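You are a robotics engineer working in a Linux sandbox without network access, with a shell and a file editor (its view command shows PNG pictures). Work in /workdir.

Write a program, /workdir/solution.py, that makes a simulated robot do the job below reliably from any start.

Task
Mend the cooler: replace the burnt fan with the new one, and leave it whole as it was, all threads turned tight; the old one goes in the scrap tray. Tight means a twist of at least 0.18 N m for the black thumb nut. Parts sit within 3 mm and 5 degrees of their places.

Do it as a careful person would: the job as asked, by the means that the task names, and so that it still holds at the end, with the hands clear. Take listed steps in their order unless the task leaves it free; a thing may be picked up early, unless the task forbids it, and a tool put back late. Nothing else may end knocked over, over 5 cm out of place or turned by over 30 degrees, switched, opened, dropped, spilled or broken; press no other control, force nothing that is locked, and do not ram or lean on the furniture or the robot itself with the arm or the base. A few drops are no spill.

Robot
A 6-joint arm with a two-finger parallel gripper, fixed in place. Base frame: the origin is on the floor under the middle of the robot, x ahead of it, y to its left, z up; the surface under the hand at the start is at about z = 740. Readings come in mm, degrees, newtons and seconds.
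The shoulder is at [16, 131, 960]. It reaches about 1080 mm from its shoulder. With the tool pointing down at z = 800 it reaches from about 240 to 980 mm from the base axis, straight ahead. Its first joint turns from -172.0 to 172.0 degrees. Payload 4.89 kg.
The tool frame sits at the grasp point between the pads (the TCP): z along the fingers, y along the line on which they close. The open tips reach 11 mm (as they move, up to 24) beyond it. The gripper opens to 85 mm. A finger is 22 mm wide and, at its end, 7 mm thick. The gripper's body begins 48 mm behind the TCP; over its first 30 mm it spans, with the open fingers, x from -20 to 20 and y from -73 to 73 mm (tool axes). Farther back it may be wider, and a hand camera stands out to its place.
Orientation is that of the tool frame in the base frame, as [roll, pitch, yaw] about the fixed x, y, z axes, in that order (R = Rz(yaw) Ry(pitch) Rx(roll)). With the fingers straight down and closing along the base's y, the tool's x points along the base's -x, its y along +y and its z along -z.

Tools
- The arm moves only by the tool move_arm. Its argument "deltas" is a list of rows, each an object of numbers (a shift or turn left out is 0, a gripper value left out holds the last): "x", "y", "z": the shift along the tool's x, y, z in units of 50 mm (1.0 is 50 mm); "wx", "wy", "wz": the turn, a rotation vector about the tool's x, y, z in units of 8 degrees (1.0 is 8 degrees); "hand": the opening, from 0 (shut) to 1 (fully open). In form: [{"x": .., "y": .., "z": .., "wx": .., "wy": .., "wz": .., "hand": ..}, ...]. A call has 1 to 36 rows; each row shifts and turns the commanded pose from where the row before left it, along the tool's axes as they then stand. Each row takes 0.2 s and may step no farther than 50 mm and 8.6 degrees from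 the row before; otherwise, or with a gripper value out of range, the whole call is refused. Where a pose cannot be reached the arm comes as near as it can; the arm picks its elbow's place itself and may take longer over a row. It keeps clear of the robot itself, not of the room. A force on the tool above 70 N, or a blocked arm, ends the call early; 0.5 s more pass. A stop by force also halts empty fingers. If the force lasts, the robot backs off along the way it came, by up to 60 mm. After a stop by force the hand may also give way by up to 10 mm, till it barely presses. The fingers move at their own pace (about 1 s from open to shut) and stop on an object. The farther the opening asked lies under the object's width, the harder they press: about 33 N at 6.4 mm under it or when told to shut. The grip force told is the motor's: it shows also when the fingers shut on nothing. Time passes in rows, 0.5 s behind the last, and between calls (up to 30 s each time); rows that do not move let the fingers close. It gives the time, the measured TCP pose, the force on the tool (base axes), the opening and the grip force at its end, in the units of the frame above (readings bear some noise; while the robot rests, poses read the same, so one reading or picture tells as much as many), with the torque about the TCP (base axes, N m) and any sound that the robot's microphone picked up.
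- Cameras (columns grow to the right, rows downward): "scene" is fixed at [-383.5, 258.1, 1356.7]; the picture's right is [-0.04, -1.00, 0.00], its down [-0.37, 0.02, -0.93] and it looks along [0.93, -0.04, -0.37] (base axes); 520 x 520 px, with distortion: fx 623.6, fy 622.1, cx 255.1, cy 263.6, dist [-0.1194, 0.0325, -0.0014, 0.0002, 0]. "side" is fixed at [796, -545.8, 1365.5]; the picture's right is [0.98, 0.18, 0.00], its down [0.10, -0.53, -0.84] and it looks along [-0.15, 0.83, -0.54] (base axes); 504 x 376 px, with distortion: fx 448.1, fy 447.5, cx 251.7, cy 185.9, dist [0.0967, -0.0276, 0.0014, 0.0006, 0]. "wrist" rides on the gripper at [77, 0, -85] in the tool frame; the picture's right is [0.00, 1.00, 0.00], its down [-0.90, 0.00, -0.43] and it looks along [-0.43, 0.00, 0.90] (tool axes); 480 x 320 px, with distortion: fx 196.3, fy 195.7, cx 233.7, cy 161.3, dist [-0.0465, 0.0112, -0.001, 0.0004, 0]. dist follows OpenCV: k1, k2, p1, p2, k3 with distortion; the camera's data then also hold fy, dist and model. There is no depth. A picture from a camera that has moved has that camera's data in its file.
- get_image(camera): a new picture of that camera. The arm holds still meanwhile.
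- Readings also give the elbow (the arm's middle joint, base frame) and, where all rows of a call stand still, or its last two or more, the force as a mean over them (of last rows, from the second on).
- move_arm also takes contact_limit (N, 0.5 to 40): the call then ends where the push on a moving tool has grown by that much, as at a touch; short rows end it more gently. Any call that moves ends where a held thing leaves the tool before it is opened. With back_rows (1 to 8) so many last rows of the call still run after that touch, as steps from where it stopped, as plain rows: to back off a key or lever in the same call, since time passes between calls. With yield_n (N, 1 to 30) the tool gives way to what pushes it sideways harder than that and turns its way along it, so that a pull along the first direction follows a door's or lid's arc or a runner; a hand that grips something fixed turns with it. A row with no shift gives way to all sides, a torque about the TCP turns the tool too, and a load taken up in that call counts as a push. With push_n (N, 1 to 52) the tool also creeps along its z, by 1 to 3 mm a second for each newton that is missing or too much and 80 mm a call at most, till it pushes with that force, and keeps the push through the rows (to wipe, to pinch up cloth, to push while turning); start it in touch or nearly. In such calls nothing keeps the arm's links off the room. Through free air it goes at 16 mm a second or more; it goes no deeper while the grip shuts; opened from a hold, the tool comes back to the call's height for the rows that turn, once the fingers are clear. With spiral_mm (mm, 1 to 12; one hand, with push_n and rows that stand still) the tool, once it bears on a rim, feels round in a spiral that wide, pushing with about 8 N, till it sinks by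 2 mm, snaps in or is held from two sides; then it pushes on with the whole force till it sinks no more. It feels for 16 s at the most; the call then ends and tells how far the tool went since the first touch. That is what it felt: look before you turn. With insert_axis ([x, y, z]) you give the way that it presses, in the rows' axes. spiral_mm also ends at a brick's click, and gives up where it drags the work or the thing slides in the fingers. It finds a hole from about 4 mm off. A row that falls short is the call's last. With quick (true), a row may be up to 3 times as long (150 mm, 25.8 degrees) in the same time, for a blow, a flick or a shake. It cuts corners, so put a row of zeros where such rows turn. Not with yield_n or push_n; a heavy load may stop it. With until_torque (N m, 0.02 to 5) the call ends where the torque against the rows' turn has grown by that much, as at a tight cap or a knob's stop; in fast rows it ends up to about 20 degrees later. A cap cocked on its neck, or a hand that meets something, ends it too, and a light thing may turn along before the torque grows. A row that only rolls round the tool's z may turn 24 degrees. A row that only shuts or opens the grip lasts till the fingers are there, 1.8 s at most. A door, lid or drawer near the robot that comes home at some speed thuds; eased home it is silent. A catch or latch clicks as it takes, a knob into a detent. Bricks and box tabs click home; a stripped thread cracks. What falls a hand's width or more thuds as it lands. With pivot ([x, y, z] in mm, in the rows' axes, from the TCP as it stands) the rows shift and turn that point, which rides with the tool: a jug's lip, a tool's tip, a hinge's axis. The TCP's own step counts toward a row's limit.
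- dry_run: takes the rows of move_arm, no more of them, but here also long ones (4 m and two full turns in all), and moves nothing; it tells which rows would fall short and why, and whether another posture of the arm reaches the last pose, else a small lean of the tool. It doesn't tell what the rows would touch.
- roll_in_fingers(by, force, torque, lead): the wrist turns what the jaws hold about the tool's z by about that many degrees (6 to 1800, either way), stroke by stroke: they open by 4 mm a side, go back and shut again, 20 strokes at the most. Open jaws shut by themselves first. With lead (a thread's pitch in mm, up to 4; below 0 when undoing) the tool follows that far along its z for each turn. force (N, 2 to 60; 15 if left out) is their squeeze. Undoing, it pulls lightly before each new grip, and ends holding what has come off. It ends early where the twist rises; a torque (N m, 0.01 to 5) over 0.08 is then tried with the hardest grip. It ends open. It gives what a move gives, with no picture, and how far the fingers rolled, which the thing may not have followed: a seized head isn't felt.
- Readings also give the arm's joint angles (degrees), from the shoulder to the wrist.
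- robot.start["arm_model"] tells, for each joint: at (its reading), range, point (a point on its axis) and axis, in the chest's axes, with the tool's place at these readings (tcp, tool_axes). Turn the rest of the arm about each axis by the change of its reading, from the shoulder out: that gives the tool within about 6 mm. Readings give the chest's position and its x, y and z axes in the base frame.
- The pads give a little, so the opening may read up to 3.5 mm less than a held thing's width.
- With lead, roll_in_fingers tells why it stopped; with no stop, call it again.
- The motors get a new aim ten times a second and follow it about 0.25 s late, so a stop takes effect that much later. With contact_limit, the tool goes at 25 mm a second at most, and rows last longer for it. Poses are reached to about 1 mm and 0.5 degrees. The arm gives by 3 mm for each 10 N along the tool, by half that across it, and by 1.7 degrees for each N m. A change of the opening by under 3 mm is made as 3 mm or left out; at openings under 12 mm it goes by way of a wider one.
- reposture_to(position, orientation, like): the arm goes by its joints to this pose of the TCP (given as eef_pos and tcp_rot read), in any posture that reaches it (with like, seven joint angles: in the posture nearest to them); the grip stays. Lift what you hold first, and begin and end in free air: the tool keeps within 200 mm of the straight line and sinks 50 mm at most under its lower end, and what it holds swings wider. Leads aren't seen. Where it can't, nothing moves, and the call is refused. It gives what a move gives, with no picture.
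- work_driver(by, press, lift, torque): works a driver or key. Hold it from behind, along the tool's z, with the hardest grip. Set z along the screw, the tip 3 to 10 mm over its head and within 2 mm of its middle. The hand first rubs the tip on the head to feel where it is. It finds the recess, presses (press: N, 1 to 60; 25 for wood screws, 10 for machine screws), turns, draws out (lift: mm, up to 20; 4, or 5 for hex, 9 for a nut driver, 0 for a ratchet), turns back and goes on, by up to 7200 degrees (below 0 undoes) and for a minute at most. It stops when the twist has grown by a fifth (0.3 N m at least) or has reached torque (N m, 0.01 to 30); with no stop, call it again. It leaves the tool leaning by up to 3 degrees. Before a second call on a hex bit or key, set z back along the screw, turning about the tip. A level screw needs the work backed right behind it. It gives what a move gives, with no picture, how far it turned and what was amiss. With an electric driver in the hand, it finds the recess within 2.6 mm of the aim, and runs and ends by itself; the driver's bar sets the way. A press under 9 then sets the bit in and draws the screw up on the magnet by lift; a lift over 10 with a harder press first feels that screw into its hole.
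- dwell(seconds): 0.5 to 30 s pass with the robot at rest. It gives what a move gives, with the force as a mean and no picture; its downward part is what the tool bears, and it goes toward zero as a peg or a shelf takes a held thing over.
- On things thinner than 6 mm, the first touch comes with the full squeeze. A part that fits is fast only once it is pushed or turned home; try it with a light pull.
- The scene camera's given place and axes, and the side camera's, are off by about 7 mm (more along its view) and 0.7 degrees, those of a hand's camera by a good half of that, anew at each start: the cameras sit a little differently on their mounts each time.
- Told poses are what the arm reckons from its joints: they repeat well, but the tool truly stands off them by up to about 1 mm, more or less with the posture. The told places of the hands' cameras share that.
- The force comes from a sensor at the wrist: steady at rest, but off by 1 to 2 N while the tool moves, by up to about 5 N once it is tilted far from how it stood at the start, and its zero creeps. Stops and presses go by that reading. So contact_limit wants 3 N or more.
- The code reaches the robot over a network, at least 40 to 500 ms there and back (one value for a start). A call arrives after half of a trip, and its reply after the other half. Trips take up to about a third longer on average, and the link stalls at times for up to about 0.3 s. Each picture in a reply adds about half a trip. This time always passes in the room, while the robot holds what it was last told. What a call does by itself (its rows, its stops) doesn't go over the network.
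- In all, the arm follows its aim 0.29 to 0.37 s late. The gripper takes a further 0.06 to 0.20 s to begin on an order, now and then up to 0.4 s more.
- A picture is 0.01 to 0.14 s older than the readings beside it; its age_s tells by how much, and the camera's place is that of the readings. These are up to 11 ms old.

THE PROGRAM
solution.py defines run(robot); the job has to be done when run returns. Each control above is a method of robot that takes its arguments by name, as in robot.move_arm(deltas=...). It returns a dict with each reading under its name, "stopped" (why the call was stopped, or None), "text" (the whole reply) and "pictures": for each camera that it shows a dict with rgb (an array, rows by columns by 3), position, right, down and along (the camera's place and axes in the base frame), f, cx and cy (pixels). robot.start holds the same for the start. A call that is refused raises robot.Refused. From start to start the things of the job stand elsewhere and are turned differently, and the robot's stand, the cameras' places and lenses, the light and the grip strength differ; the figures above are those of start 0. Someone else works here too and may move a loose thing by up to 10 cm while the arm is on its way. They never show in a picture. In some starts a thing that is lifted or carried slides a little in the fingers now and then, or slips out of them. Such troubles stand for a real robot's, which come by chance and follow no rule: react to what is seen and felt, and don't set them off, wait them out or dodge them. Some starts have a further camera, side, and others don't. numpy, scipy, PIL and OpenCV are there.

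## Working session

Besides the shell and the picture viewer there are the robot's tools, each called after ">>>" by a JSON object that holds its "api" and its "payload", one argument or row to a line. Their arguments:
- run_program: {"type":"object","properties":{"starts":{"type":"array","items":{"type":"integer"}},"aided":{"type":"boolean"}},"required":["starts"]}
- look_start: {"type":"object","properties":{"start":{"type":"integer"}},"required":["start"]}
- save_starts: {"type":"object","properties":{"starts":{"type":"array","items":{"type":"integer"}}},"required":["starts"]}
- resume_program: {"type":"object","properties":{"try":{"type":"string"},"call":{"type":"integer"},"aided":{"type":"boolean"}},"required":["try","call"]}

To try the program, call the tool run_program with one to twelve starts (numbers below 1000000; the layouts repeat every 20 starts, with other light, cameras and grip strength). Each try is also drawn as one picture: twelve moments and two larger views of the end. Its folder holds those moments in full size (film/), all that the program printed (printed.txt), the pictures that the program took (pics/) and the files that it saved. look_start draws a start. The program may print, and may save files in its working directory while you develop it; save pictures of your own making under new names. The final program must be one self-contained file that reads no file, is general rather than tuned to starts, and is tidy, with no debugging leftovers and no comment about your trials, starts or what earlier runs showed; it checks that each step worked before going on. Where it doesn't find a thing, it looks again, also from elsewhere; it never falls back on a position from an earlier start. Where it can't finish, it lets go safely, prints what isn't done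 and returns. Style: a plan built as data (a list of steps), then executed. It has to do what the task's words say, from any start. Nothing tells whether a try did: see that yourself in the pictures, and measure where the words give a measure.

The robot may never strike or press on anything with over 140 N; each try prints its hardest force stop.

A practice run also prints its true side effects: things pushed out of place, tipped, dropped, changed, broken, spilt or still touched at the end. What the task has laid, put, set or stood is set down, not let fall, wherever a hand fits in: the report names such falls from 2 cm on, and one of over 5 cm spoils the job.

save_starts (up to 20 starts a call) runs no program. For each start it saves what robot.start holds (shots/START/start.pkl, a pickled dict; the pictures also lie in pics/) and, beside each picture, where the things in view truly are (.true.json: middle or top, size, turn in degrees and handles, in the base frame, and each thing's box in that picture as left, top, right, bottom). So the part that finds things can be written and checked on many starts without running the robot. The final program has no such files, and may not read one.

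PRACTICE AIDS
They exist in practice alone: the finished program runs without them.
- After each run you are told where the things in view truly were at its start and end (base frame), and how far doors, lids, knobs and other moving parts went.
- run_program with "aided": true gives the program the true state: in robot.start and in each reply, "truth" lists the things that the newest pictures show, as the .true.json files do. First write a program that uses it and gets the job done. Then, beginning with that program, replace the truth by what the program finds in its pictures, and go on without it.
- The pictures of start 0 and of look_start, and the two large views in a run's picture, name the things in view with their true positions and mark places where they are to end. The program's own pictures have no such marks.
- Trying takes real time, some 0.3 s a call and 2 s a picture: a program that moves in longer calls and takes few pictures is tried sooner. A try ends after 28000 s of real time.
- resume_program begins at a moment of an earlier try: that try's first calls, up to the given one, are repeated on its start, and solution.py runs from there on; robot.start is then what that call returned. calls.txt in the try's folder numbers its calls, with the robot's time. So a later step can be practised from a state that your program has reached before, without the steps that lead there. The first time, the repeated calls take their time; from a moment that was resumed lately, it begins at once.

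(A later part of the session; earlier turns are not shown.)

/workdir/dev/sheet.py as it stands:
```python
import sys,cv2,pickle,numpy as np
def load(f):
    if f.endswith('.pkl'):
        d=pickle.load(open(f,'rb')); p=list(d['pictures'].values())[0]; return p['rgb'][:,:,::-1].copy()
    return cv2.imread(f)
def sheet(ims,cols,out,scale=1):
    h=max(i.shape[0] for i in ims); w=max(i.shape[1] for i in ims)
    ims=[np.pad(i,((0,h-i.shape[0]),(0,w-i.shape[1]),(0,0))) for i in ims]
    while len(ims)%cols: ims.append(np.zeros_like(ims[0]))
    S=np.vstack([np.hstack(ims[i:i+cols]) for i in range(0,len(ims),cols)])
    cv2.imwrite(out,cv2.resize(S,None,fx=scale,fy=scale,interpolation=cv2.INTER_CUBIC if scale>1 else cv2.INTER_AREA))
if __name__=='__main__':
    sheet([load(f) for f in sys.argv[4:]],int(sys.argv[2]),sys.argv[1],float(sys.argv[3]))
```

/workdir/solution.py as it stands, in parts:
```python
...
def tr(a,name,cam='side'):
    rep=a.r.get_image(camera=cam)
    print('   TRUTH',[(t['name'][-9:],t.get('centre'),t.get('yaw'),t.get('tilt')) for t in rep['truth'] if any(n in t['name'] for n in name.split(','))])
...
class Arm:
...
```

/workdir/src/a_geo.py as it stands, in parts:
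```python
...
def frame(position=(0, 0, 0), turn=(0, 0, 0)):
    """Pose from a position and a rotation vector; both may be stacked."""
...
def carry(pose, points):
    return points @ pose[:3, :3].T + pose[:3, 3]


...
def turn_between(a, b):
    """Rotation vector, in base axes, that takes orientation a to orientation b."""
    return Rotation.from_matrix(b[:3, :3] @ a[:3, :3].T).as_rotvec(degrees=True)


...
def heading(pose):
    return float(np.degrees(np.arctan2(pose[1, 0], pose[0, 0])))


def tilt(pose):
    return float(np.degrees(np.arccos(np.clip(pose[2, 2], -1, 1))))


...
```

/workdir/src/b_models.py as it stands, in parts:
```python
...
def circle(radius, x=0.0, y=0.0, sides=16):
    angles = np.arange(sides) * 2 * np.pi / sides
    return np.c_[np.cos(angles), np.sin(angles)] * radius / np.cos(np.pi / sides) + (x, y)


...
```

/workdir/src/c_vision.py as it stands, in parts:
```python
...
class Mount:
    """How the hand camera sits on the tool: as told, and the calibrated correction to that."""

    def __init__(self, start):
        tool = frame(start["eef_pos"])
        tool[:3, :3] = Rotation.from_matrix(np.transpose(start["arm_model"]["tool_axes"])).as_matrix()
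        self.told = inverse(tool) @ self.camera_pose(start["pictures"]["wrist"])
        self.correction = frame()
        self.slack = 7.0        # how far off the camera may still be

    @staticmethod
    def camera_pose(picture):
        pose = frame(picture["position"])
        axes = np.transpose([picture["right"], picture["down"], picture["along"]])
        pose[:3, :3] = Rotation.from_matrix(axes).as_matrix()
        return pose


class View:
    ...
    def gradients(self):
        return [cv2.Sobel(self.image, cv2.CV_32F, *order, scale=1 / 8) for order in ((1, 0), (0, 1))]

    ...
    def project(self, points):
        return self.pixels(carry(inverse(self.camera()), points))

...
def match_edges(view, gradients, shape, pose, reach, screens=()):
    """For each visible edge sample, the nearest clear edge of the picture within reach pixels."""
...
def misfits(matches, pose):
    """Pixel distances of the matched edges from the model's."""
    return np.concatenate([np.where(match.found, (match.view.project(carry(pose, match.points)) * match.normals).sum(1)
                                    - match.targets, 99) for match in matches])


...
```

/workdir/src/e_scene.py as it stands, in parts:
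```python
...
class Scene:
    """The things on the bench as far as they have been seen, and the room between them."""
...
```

```bash
cd /workdir; cat src/g_job.py; cat dev/lib.py; ls dev runs
```

```text
# ---------------------------------------------------------------------------- the steps of the job

SURVEY_HEIGHT = 1100.0          # clear of everything on the bench
SURVEY_POINTS = ((680, 0), (600, 300), (600, -300), (430, 0), (400, 480), (400, -480))
TIGHT = 0.18                    # N m
TWIST_AIM = 1.7 * TIGHT         # leaves room for the sensor's noise
STROKE = 2 * Arm.ROLL_LIMIT


class Mender(Hand):
    """Every step checks its own result, and may be begun again after a setback."""

    def __init__(self, robot):
        super().__init__(robot)
        self.things = self.scene.things
        self.views = []

    def find_cooler(self):
        arm, scene = self.arm, self.scene
        whole = assembly(scene.mounted())
        self.move(at_level(arm.aim, max(arm.aim[2, 3], SURVEY_HEIGHT)), opening=Arm.FULL_OPENING)
        for point in SURVEY_POINTS:
            self.move(pointing_down((*point, SURVEY_HEIGHT), 180), 45)
            first = self.look()
            fit = scene.search(scene.cooler, [first], whole)
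            if merit(fit) < 0.25:
                continue
            pose = fit.pose if fit.pose[:2, 1] @ fit.pose[:2, 3] > 0 else turned(fit.pose, 180 * UP)
            over = at_level(pose, SURVEY_HEIGHT - 40)
            self.move(next(filter(arm.reaches, (over @ pointing_down((0, y, 0), -90) for y in range(50, -300, -25)))), 45)
            second = self.look()
            fit = track(whole, pose, [second], freedom((6, 6, 4), (0, 0, 1.5)), scene.rng)
            if convincing(fit):
                scene.put_cooler(fit.pose)
                self.views = [first, second]
                for view in self.views:
                    scene.chart(view)
                return
            self.move(at_level(arm.aim, SURVEY_HEIGHT))
        raise GiveUp("the cooler is nowhere to be seen")

    def find_leaflet(self):
        """The leaflet only has to be kept clear of; the job goes on if there is none."""
        leaflet, over = self.things["leaflet"], self.arm.aim
        for turn in (50, -50, None):
            fit = self.scene.search(leaflet, self.views)
            if convincing(fit):
                leaflet.pose = fit.pose
                return
            if turn:
                self.move(turned(over, turn * UP))
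                self.views.append(self.look())

    def feel_bench(self):
        spot = next(filter(self.arm.reaches, (pose @ pointing_down((0, 0, tip_reach(26)), -90)
                                              for pose in self.scene.free_spots(self.things["frame"]))), None)
        if spot is None:
            raise GiveUp("there is no free room on the bench")
        self.travel(shifted(spot, 30 * UP), 26)
        height = self.lower(spot, force=4, beyond=15)
        self.rise(20)
        if abs(height) > 12:
            raise Setback("the bench was not felt")
        self.scene.bench += height
        self.scene.put_cooler(self.scene.cooler.pose)

    def calibrate_camera(self):
        scene = self.scene
        centre = carry(scene.cooler.pose, STUD_TOP * UP)
        yaws = [heading(scene.cooler.pose) + turn for turn in (0, 90, 180, 270)]
        yaws.sort(key=lambda yaw: self.arm.roll(pointing_down(centre, yaw)))
        views = [view for view in (self.look_at(centre, 75, yaw) for yaw in yaws) if view]
        fit = calibrate(assembly(scene.mounted()), scene.cooler.pose, self.views[1:2] + views, scene.rng)
        if fit.support < 0.7:
            raise Setback("the pictures of the cooler don't agree")
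        scene.put_cooler(fit.pose)
        self.views += views
        leaflet = self.things["leaflet"]
        if leaflet.pose is not None:
            leaflet.pose = track(leaflet.shape, at_level(leaflet.pose, scene.bench), self.views,
                                 freedom((20, 5, 0), (0, 0, 1), leaflet.pose), scene.rng, scene.obstacles(leaflet)).pose

    def locate(self, name):
        """Finds a thing in the pictures taken so far, or else goes looking."""
        thing = self.things[name]
        fit = max((self.scene.search(thing, [view]) for view in self.views[:2]), key=merit)
        if convincing(fit) and fit.seen > 0.6:
            self.scene.note(thing, fit.pose)
        else:
            thing.hint = self.scene.cooler.pose[:3, 3]
            self.find(thing, tumbled=False)

    def lay_aside(self, name):
        thing, scene = self.things[name], self.scene
        if thing.pose is None and self.held is not thing:
            self.find(thing)
        if (self.held is thing or thing.mounted or scene.resting(thing, thing.pose) is None
                or scene.clearance(thing.shape.boxes, [thing.pose], [thing])[0] < 20):
            self.take(thing)
            self.park()

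    def pick_out_burnt_fan(self):
        scene, burnt_shape = self.scene, fan_shape(True)
        view = self.look_at(carry(scene.cooler.pose, STUD_TOP * UP), 60)
        fans = [thing for thing in scene.mounted() if thing.kind is FAN]
        scores = [colour_fill(burnt_shape, fan.pose, [view], scene.obstacles(fan))[0]
                  - colour_fill(fan.shape, fan.pose, [view], scene.obstacles(fan))[0] for fan in fans]
        if np.diff(sorted(scores))[-1] < 0.15:
            self.move(turned(self.arm.aim, 40 * np.sign(self.arm.roll(self.arm.aim)) * UP))
            raise Setback("no fan stands out as burnt")
        burnt = self.things.pop(fans[np.argmax(scores)].name)
        burnt.name, burnt.shape, burnt.aside = "burnt fan", burnt_shape, (170, -290)
        self.things[burnt.name] = burnt
        self.things["new fan"].home = burnt.home

    def scrap(self, name):
        thing, scene = self.things[name], self.scene
        if scene.tray.pose is None:
            self.find(scene.tray)
        if thing.pose is None and self.held is not thing:
            self.find(thing)
        if self.held is thing or not scene.in_tray(thing.pose):
            self.take(thing)
            for _ in range(2):
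                option = self.choose_setting(scene.tray_spots(), leans=(0, 8, 16, 24))
                self.travel(shifted(self.setting(*option), HOVER * UP))
                self.confirm(scene.tray)
            self.set_down(option)
        self.look_at(scene.tray.pose[:3, 3], 130)
        self.confirm(scene.tray)
        self.confirm(thing)
        if not scene.in_tray(thing.pose):
            raise Setback(f"the {name} is not in the tray")

    def offer(self, home, offset):
        """Holds the thing just over the mouth of its place, shifted by offset; gives the tool pose at the mouth."""
        thing, arm = self.held, self.arm
        mouth = at_level(home, self.scene.bench + thing.kind.entry + thing.shape.half()[2]) @ frame((*offset, 0))
        over = max(0, STUD_TOP - thing.kind.entry) + 18
        for stage in (over, 11):
            tool = shifted(mouth, stage * UP) @ inverse(self.in_hand)
            if distance(tool, arm.aim) > 60 or angle_between(tool, arm.aim) > 15:
                self.travel(tool)
            elif not self.move(tool, 5, contact_limit=6):
                raise Setback(f"the {thing.name} met something over its place")
            if stage == over and not (self.check_hold() and self.holds_squarely()):
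                self.park()
                raise Setback(f"the {thing.name} has slid in the fingers")
        tool = mouth @ inverse(self.in_hand)
        if self.move(shifted(tool, 2.5 * UP), 2.5, contact_limit=5):
            arm.settle(shifted(tool, 2.5 * UP))
        return tool

    def offsets(self):
        """Where to try a part: at its place, then all round it."""
        return [(0, 0)] + [radius * point for radius in (1.2, 2.4) for point in circle(1, sides=6)]

    def install(self, name):
        """Sets a plate over the studs, or a fan into its seat."""
        thing, scene, arm = self.things[name], self.scene, self.arm
        if thing.pose is None and self.held is not thing:
            self.find(thing)
        if self.held is thing or not scene.at_home(thing, thing.pose):
            self.take_squarely(thing)
            self.insert(self.choose_home())
            self.let_go()
        else:
            self.look_at(thing.pose[:3, 3], 90)
        fit = track(thing.shape, scene.home(thing), [self.look()], freedom((1, 1, 1), (1, 1, 1)), scene.rng,
                    scene.obstacles(thing))
        if not (convincing(fit) and scene.at_home(thing, fit.pose)):
            thing.hint, thing.pose = scene.home(thing)[:3, 3], None
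            raise Setback(f"the {name} doesn't sit in its place")
        thing.pose, thing.mounted = scene.home(thing), True

    def choose_home(self):
        """The way round that the held thing can go into its place with the least turn of the wrist."""
        arm, boxes, rated = self.arm, hand_boxes(self.held.width() + 14), []
        for home in self.held.variants(self.scene.home(self.held)):
            tool = home @ inverse(self.in_hand)
            if arm.reaches(tool) and self.scene.clearance(boxes, [shifted(tool, 4 * UP)])[0] > 1:
                rated.append((abs(arm.roll(tool) - arm.roll(arm.aim)), len(rated), home))
        if not rated:
            self.park()
            raise Setback("the part can't be put in as it is held")
        return min(rated)[-1]

    def insert(self, home):
        thing = self.held
        for offset in self.offsets():
            mouth = self.offer(home, offset)
            seated = at_level(mouth, (home @ inverse(self.in_hand))[2, 3])
            if thing.kind is PLATE:
                pitch = grip_pitch(self.in_hand)
                if self.lower(mouth, force=4, beyond=5) > -4 or not self.check_hold() or abs(grip_pitch(self.in_hand) - pitch) > 1.2:
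                    self.rise(10)
                    continue
            if self.lower(seated, force=8, beyond=3) < 1.8:
                return
            self.rise(8)
        self.park()
        raise Setback(f"the {thing.name} won't go into its place")

    def nut_grip(self, nut, rise, roll):
        """The tool pose on a nut that stands by rise above its seat."""
        height = rise - nut.shape.half()[2] + nut.kind.spare + tip_reach(nut.width())
        return self.arm.posed(carry(self.scene.home(nut), height * UP), -UP, roll)

    def regrip(self, nut, rise, roll):
        """Takes hold of a nut on its stud, with the wrist at that roll; gives the twist read before."""
        arm, grip = self.arm, self.nut_grip(nut, rise, roll)
        arm.set_opening(nut.width() + 12)
        if distance(arm.aim, grip) > 10:
            self.travel(shifted(self.nut_grip(nut, rise, arm.roll(arm.aim)), 40 * UP))
            arm.spin(roll - arm.roll(arm.aim))
            if self.lower(grip, force=6, beyond=0) > 2:
                raise Setback(f"the fingers met something on their way to the {nut.name}")
        else:
            arm.spin(roll - arm.roll(arm.aim))
        arm.settle(grip)
        idle_twist = arm.twist
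        self.shut_on(nut)
        return idle_twist

    def thread_holds(self):
        """Pulls lightly on the gripped nut."""
        arm, grip = self.arm, self.arm.aim
        arm.rest()
        before = arm.force[2]
        arm.follow([shifted(grip, up * UP) for up in (1.5, 3, 3, 3, 3)])
        holds = arm.force[2] - before < -2.5
        arm.follow([grip])
        return holds

    def in_nut_grip(self, nut):
        return inverse(self.nut_grip(nut, 0, 0)) @ at_level(self.nut_grip(nut, 0, 0) @ frame(turn=(180, 0, 0)),
                                                            self.scene.home(nut)[2, 3])

    def unscrew(self, name):
        nut = self.things[name]
        free_rise = THREAD_TOP - foot(nut.shape, nut.home)
        for stroke in range(14 if nut.mounted else 0):
            rise = min(stroke * STROKE / 360 * THREAD_PITCH, free_rise)
            self.regrip(nut, rise, Arm.ROLL_LIMIT)
            self.arm.spin(-STROKE, THREAD_PITCH)
            if rise > free_rise - 3 and not self.thread_holds():
                self.hold(nut, self.in_nut_grip(nut))
                break
        if nut.mounted:
            raise Setback(f"the {name} won't come off")
        self.lay_aside(name)

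    def start_thread(self, nut):
        """Sets the nut on its stud and turns it till the thread has caught; gives its rise above the seat."""
        arm, scene = self.arm, self.scene
        self.take_squarely(nut)
        grip = self.nut_grip(nut, 0, -Arm.ROLL_LIMIT + 2)
        home = at_level(grip @ frame(turn=(180, 0, 0)), scene.home(nut)[2, 3])
        for offset in self.offsets():
            mouth = self.offer(home, offset)
            if self.lower(mouth, force=4, beyond=6) < (THREAD_TOP - STUD_TOP) / 2:
                break
            self.rise(6)
        else:
            self.park()
            raise Setback(f"the {nut.name} won't go onto its stud")
        rise = THREAD_TOP - foot(nut.shape, nut.home)
        for stroke in range(3):
            if stroke:
                self.regrip(nut, rise, -Arm.ROLL_LIMIT)
            self.held, nut.pose, nut.mounted = None, scene.home(nut), True
            self.move(shifted(arm.aim, -1.2 * UP))
            arm.spin(Arm.ROLL_LIMIT - arm.roll(arm.aim), THREAD_PITCH)
            self.move(shifted(arm.aim, 1.0 * UP))
            if self.thread_holds():
                return rise - 0.5
        self.hold(nut, self.in_nut_grip(nut))
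        self.park()
        raise Setback(f"the thread of the {nut.name} doesn't catch")

    def screw_on(self, name, slack):
        """Runs a nut down to the grille and takes it back by slack, so that the stack stays level."""
        nut = self.things[name]
        rise = 0 if nut.mounted else self.start_thread(nut)
        for _ in range(12):
            self.regrip(nut, max(rise, 0), -Arm.ROLL_LIMIT)
            if not self.arm.spin(STROKE, THREAD_PITCH * (rise > 0.5), until_torque=0.15) and rise < 2.5:
                break
            rise -= (self.arm.roll(self.arm.aim) + Arm.ROLL_LIMIT) / 360 * THREAD_PITCH
        else:
            raise Setback(f"the {name} doesn't come down on the grille")
        if slack:
            self.regrip(nut, 0, max(self.arm.roll(self.arm.aim), slack - Arm.ROLL_LIMIT))
            self.arm.spin(-slack, THREAD_PITCH)
        self.leave_nut(nut)

    def leave_nut(self, nut):
        self.arm.set_opening(nut.width() + 12)
        self.rise(40)

    def tighten(self, name):
        """Turns a nut on, a little at a time, until it stands against the twist aimed at."""
        nut, arm = self.things[name], self.arm
        for _ in range(4):
            idle_twist = self.regrip(nut, 0, -Arm.ROLL_LIMIT)
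            while arm.roll(arm.aim) < Arm.ROLL_LIMIT - 4:
                arm.follow([arm.aim @ frame(turn=4 * UP)] * 3)
                if arm.twist - idle_twist > TWIST_AIM:
                    self.leave_nut(nut)
                    return
        raise Setback(f"the {name} doesn't get tight")

    def inspect(self):
        scene = self.scene
        view = self.look_at(carry(scene.cooler.pose, STUD_TOP * UP), 110, heading(scene.cooler.pose) - 90)
        if refine(assembly(scene.mounted()), scene.cooler.pose, [view], flat(1, 0.5)).support < 0.6:
            raise Setback("the cooler doesn't look as it did")

    def withdraw(self):
        self.arm.set_opening(max(self.arm.opening, 40))
        self.rise(100)

    def recover(self):
        """Gets the hand clear after a setback."""
        self.rise(40)

    def abandon(self):
        """Sets down what is held, and gets the hand clear."""
        for attempt in (self.park, self.set_down_here):
            if self.held:
                with contextlib.suppress(Setback, GiveUp):
                    attempt()
        self.withdraw()

    def set_down_here(self):
        self.lower(at_level(self.arm.aim, self.scene.bench))
        self.let_go()


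# ---------------------------------------------------------------------------- the plan

Step = namedtuple("Step", "words action arguments", defaults=((),))

PLAN = [
    Step("find the cooler", Mender.find_cooler),
    Step("find the leaflet", Mender.find_leaflet),
    Step("feel for the bench", Mender.feel_bench),
    Step("calibrate the hand camera", Mender.calibrate_camera),
    Step("find the scrap tray", Mender.locate, ("tray",)),
    Step("find the new fan", Mender.locate, ("new fan",)),
    Step("take off the left nut", Mender.unscrew, ("left nut",)),
    Step("take off the right nut", Mender.unscrew, ("right nut",)),
    Step("lift off the grille", Mender.lay_aside, ("grille",)),
    Step("lift off the filter cassette", Mender.lay_aside, ("cassette",)),
    Step("lift off the fan frame", Mender.lay_aside, ("frame",)),
    Step("pick out the burnt fan", Mender.pick_out_burnt_fan),
    Step("put the burnt fan in the scrap tray", Mender.scrap, ("burnt fan",)),
    Step("seat the new fan", Mender.install, ("new fan",)),
    Step("put back the fan frame", Mender.install, ("frame",)),
    Step("put back the filter cassette", Mender.install, ("cassette",)),
    Step("put back the grille", Mender.install, ("grille",)),
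    Step("screw on the left nut", Mender.screw_on, ("left nut", 100)),
    Step("screw on the right nut", Mender.screw_on, ("right nut", 0)),
    Step("tighten the left nut", Mender.tighten, ("left nut",)),
    Step("tighten the right nut", Mender.tighten, ("right nut",)),
    Step("check that the left nut is still tight", Mender.tighten, ("left nut",)),
    Step("look the cooler over", Mender.inspect),
    Step("take the hand away", Mender.withdraw),
]
ATTEMPTS = 8


def carry_out(mender, step):
    for attempt in range(ATTEMPTS):
        try:
            if attempt:
                mender.recover()
            return step.action(mender, *step.arguments)
        except Setback as setback:
            print(f"{step.words}: {setback}")
    raise GiveUp(f"{ATTEMPTS} attempts failed")


def run(robot):
    mender = Mender(robot)
    for index, step in enumerate(PLAN):
        try:
            carry_out(mender, step)
        except (GiveUp, robot.Refused) as trouble:
            mender.abandon()
            print(f"Stopped: {trouble}. Not done: {'; '.join(rest.words for rest in PLAN[index:])}.")
            return
    print("The cooler is mended.")
import pickle,glob,json,time,sys,os
os.environ.setdefault('OPENBLAS_NUM_THREADS','1')
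exec(''.join(open(f).read() for f in sorted(glob.glob('/workdir/src/[a-z]_*.py'))))
sys.path.insert(0,'/workdir/dev')
from sheet import sheet
def start(s): return pickle.load(open(f'/workdir/shots/{s%20}/start.pkl','rb'))
def lview(f,mount,w=None):
    d=pickle.load(open(f,'rb')); v=View(d['pictures']['wrist'],mount,d.get('w',85) if w is None else w); v.truth=d.get('truth'); return v
def draw(view,items=(),k=2,mask=True):
    im=cv2.resize(np.uint8(np.clip(view.image,0,255))[:,:,::-1],None,fx=k,fy=k,interpolation=cv2.INTER_CUBIC)
    if mask:
        cs,_=cv2.findContours(cv2.resize(np.uint8(view.clear),None,fx=k,fy=k,interpolation=cv2.INTER_NEAREST),cv2.RETR_LIST,cv2.CHAIN_APPROX_SIMPLE); cv2.drawContours(im,cs,-1,(255,0,255),1)
    for shape,pose in items:
        m=match_edges(view,view.gradients(),shape,pose,1.5); e=misfits([m],pose)
        for p,x in zip(view.project(carry(pose,m.points)),e):
            cv2.circle(im,tuple(int(round(((c+.5)*k-.5)*16)) for c in p),20,(0,255,0) if abs(x)<0.8 else (0,0,255),-1,cv2.LINE_AA,4)
    return im
def truth_pose(t): return frame(t['centre'],t['yaw']*UP)
dev:
base.py
cal.pkl
e1.py
e2.py
e3.py
e4.py
e5.py
e6.py
e7.py
e8.py
lib.py
meas.py
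sheet.py
t1.py
t2.py
t3.py
t4.py
t5.py
t6.py
t7.py

runs:
002_start10
003_start10
004_start10
005_start10
006_start10
007_start10
008_start10
009_start10
010_start0
010_start1
010_start12
010_start13
010_start14
010_start2
010_start3
010_start4
010_start5
010_start6
010_start7
010_start8
```

```bash
cd /workdir; cat > dev/wrap.py <<'EOF'


# ============================================================================ DEV WRAPPER (not in the final file)
import pickle as _pickle, time as _time, traceback as _tb, resource as _res, sys as _sys
_log = None
_state = {"n": 0, "t": 0, "truth": {}, "pic": 0, "fit": 0}
def L(*a):
    print(f"[{_state['n']:4d} {_state['t']:6.1f}]", *a, file=_log, flush=True)
def _p(pose):
    if pose is None: return "None"
    return f"({pose[0,3]:.1f},{pose[1,3]:.1f},{pose[2,3]:.1f} h{heading(pose):.1f} t{tilt(pose):.1f})"
class _Proxy:
    def __init__(self, robot):
        self._r = robot; self.start = robot.start; self.Refused = robot.Refused
    def _note(self, r):
        for t in r.get("truth") or []:
            _state["truth"].setdefault("all", []).append(t)
    def move_arm(self, **k):
        _state["n"] += 1
        d = k["deltas"]
        try:
            r = self._r.move_arm(**k)
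        except self._r.Refused as e:
            L("REFUSED", e, d); raise
        _state["t"] = r.get("t", _state["t"])
        s = {a: round(sum(x.get(a, 0) for x in d) * (50 if len(a) == 1 else 8), 1) for a in ("x", "y", "z", "wx", "wy", "wz")}
        s = {a: v for a, v in s.items() if v}
        extra = {a: v for a, v in k.items() if a != "deltas"}
        if "hand" in d[-1]: extra["hand"] = round(d[-1]["hand"] * 85, 1)
        L(f"   move {len(d)} {s} {extra} -> {r['eef_pos']} {r['tcp_rot']} F{r.get('mean force', r['contact_force'])} T{r['wrist_torque']} w{r['gripper_width']} j{r['joint angles'][-1]}",
          ("STOP " + r["stopped"]) if r["stopped"] else "", " | ".join(l for l in r["text"].splitlines() if "heard" in l or "short" in l))
        return r
    def __getattr__(self, name):
        def call(**k):
            _state["n"] += 1
            r = getattr(self._r, name)(**k)
            if name != "get_image":
                _state["t"] = r.get("t", _state["t"]); L("   ", name, k, r["text"].replace("\n", " | "))
            else:
                _state["last"] = r
            return r
        return call
_look0 = Arm.look
def _look(self):
    v = _look0(self); r = _state["last"]; _state["pic"] += 1; v.index = _state["pic"]; v.truth = r.get("truth")
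    p = dict(r["pictures"]["wrist"]); p["rgb"] = cv2.imencode(".png", np.ascontiguousarray(p["rgb"]))[1]
    _pickle.dump({"picture": p, "w": self.opening, "truth": v.truth, "correction": self.mount.correction, "slack": self.mount.slack, "told": self.mount.told}, open(f"v{v.index:03d}.pkl", "wb"))
    L(f"  look v{v.index:03d}", _p(v.tool))
    return v
Arm.look = _look
def _overlay(view, shape, pose, tag):
    k = 2
    im = cv2.resize(np.uint8(np.clip(view.image, 0, 255))[:, :, ::-1], None, fx=k, fy=k, interpolation=cv2.INTER_CUBIC)
    if pose is not None:
        m = match_edges(view, view.gradients(), shape, pose, 1.5); e = misfits([m], pose)
        for p, x in zip(view.project(carry(pose, m.points)), e):
            cv2.circle(im, tuple(int(round(((c + .5) * k - .5) * 16)) for c in p), 20, (0, 255, 0) if abs(x) < 0.8 else (0, 0, 255), -1, cv2.LINE_AA, 4)
    cv2.putText(im, tag, (5, 20), 0, 0.6, (255, 0, 255), 2)
    _state["fit"] += 1
    cv2.imwrite(f"f{_state['fit']:03d}.jpg", im, [cv2.IMWRITE_JPEG_QUALITY, 80])
    return f"f{_state['fit']:03d}"
def _near(view, pose):
    if not getattr(view, "truth", None) or pose is None: return ""
    c = [t for t in view.truth if "centre" in t]
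    if not c: return ""
    t = min(c, key=lambda t: np.linalg.norm(np.array(t["centre"]) - pose[:3, 3]))
    return f" | truth {t['name']} {t['centre']} yaw {t.get('yaw')} tilt {t.get('tilt')} err {np.round(pose[:3,3]-t['centre'],1)}"
def _report(kind, shape, fit, views):
    tag = f"{kind} v{views[-1].index} sup {fit.support:.2f} fill {fit.fill:.2f} seen {fit.seen:.2f}"
    L("  FIT", _overlay(views[-1], shape, fit.pose, tag), tag, _p(fit.pose), _near(views[-1], fit.pose))
_depth = [0]
_track0 = track
def track(shape, guess, views, *a, **k):
    fit = _track0(shape, guess, views, *a, **k)
    if not _depth[0]:
        _report("track:" + _sys._getframe(1).f_code.co_name, shape, fit, views); L("      guess", _p(guess))
    return fit
_search0 = Scene.search
def _search(self, thing, views, shape=None, **k):
    _depth[0] += 1
    try: fit = _search0(self, thing, views, shape, **k)
    finally: _depth[0] -= 1
    _report("search:" + thing.name, shape or thing.shape, fit, views)
    return fit
Scene.search = _search
_cal0 = calibrate
def calibrate(shape, guess, views, rng):
    _depth[0] += 1
    try: fit = _cal0(shape, guess, views, rng)
    finally: _depth[0] -= 1
    _report("calibrate", shape, fit, views); c = views[0].mount.correction
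    L("  correction", c[:3, 3].round(2), turn_between(frame(), c).round(2))
    return fit
def _show(x):
    if isinstance(x, Thing): return x.name
    if isinstance(x, np.ndarray) and x.shape == (4, 4): return _p(x)
    if isinstance(x, Grasp): return "Grasp" + _p(x.tool) + _p(x.in_hand)
    if isinstance(x, np.ndarray): return str(x.round(1))
    if isinstance(x, (tuple, list)): return "(" + ",".join(map(_show, x[:4])) + ")"
    if isinstance(x, float): return f"{x:.2f}"
    return str(x)[:40]
def _trace(cls, name):
    f = getattr(cls, name, None)
    if f is None: return
    def g(self, *a, **k):
        L(" >", name, *map(_show, a), *(f"{n}={_show(v)}" for n, v in k.items()))
        t0 = _time.process_time()
        r = f(self, *a, **k)
        dt = _time.process_time() - t0
        if r is not None or name == "check_hold": L(" <", name, _show(r), f"cpu {dt:.1f}", _p(self.in_hand) if name == "check_hold" else "")
        return r
    setattr(cls, name, g)
for _n in "travel lower find confirm choose_grasp take check_hold choose_setting set_down park let_go holds_squarely".split(): _trace(Hand, _n)
for _n in "offer insert regrip thread_holds start_thread".split(): _trace(Mender, _n)
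_carry0 = carry_out
_print0 = print
def carry_out(mender, step):
    L("STEP", step.words, f"cpu {_time.process_time():.0f} rss {_res.getrusage(0).ru_maxrss // 1024}")
    _state["mender"] = mender
    _carry0(mender, step)
    _pickle.dump(_dump(mender), open(f"state_{_state['n']:04d}.pkl", "wb"))
def _dump(m):
    return {"things": {n: (t.pose, t.hint, t.mounted, t.home) for n, t in m.things.items()}, "bench": m.scene.bench, "mat": m.scene.mat,
            "correction": m.arm.mount.correction, "told": m.arm.mount.told, "held": m.held and m.held.name, "in_hand": m.in_hand, "aim": m.arm.aim}
def print(*a, **k):
    if "file" not in k:
        _print0(f"[{_state['n']:4d} {_state['t']:6.1f}] SAYS", *a, file=_log, flush=True)
    _print0(*a, **k)
_run0 = run
def run(robot):
    global _log
    _log = open("log.txt", "w")
    try:
        _run0(_Proxy(robot))
    except Exception:
        _print0(_tb.format_exc(), file=_log, flush=True); _print0(_tb.format_exc()[-700:])
    L("END", f"cpu {_time.process_time():.0f} rss {_res.getrusage(0).ru_maxrss // 1024}")
    _print0(f"t={_state['t']} calls={_state['n']}")
EOF
cat > build.sh <<'EOF'
#!/bin/bash
# usage: build.sh [dev [extra files]]
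cd /workdir
cat src/[a-z]_*.py > solution.py
if [ "$1" = dev ]; then shift; cat dev/wrap.py "$@" >> solution.py; fi
python3 -c "import ast;ast.parse(open('/workdir/solution.py').read())" && wc -l solution.py
EOF
chmod +x build.sh; ./build.sh dev; python3 -m pyflakes solution.py 2>&1 | head; cat start0/pics/000_wrist.json | head -30
```

```text
1755 solution.py
python3.13: No module named pyflakes
{"position": [411.8, 283.4, 1183.6], "right": [0.0016, 1.0, -0.0015], "down": [0.9021, -0.0008, 0.4313], "along": [0.4313, -0.0021, -0.9021], "f": 196.3, "cx": 233.7, "cy": 161.3, "fy": 195.7, "dist": [-0.0465, 0.0112, -0.001, 0.0004, 0], "model": "radial", "age_s": 0.112}
```

View /workdir/start0/pics/000_scene.png

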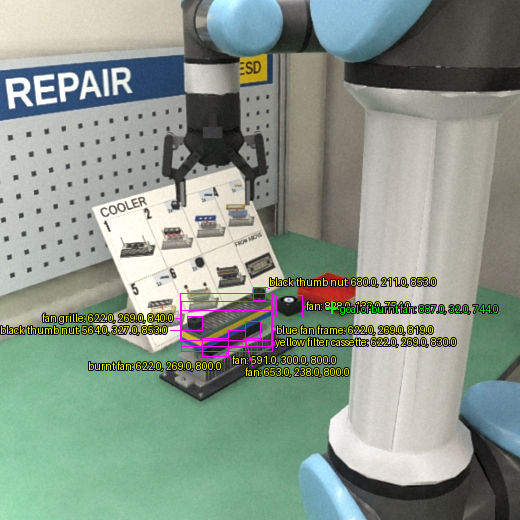

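>>> {"api": "run_program", "payload": {
  "starts": [10],
  "aided": true
}}

```text
start 10: the program ran to its end; ended at 428 s after 223 calls; force stops 0; side effects: none; picture: runs/011_start10/film.png
truly, at the start (base frame, mm): fan middle [630.0, -106.0, 800.0], turned -90.0 degrees; fan middle [746.0, -192.0, 754.0], turned 38.0 degrees; fan middle [630.0, -194.0, 800.0], turned -90.0 degrees; blue fan frame middle [630.0, -150.0, 819.0], turned -90.0 degrees; yellow filter cassette middle [630.0, -150.0, 830.0], turned -90.0 degrees; fan grille middle [630.0, -150.0, 840.0], turned -90.0 degrees; black thumb nut middle [630.0, -68.0, 853.0], turned -90.0 degrees; black thumb nut middle [630.0, -232.0, 853.0], turned -90.0 degrees; burnt fan middle [630.0, -150.0, 800.0], turned -90.0 degrees; scrap tray top [658.0, -457.0, 744.0], turned -107.0 degrees; leaflet middle [895.0, -140.0, 873.0], turned -90.0 degrees; scrap tray middle [658.0, -457.0, 755.0], turned -107.0 degrees
truly, at the end (base frame, mm): fan middle [630.0, -106.0, 800.0], turned -90.0 degrees; fan middle [746.0, -192.0, 754.0], turned 38.0 degrees; fan middle [630.0, -194.0, 800.0], turned -90.0 degrees; blue fan frame middle [498.0, -149.0, 745.0], turned -90.0 degrees; yellow filter cassette middle [410.0, -149.0, 746.0], turned -90.0 degrees; fan grille middle [319.0, -146.0, 744.0], turned -90.0 degrees; black thumb nut middle [520.0, 15.0, 748.0], turned 19.0 degrees; black thumb nut middle [518.0, -324.0, 748.0], turned 23.0 degrees; burnt fan middle [338.0, -318.0, 754.0], turned -90.0 degrees; scrap tray top [658.0, -457.0, 744.0], turned -107.0 degrees; scrap tray middle [658.0, -457.0, 755.0], turned -107.0 degrees
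put the burnt fan in the scrap tray: there is no room to set the burnt fan down
put the burnt fan in the scrap tray: there is no room to set the burnt fan down
put the burnt fan in the scrap tray: there is no room to set the burnt fan down
put the burnt fan in the scrap tray: there is no room to set the burnt fan down
put the burnt fan in the scrap tray: there is no room to set the burnt fan down
put the burnt fan in the scrap tray: there is no room to set the burnt fan down
put the burnt fan in the scrap tray: there is no room to set the burnt fan down
put the burnt fan in the scrap tray: there is no room to set the burnt fan down
Stopped: 8 attempts failed. Not done: put the burnt fan in the scrap tray; seat the new fan; put back the fan frame; put back the filter cassette; put back the grille; screw on the left nut; screw on the right nut; tighten the left nut; tighten the right nut; check that the left nut is still tight; look the cooler over; take the hand away.
t=428.2 calls=223
```

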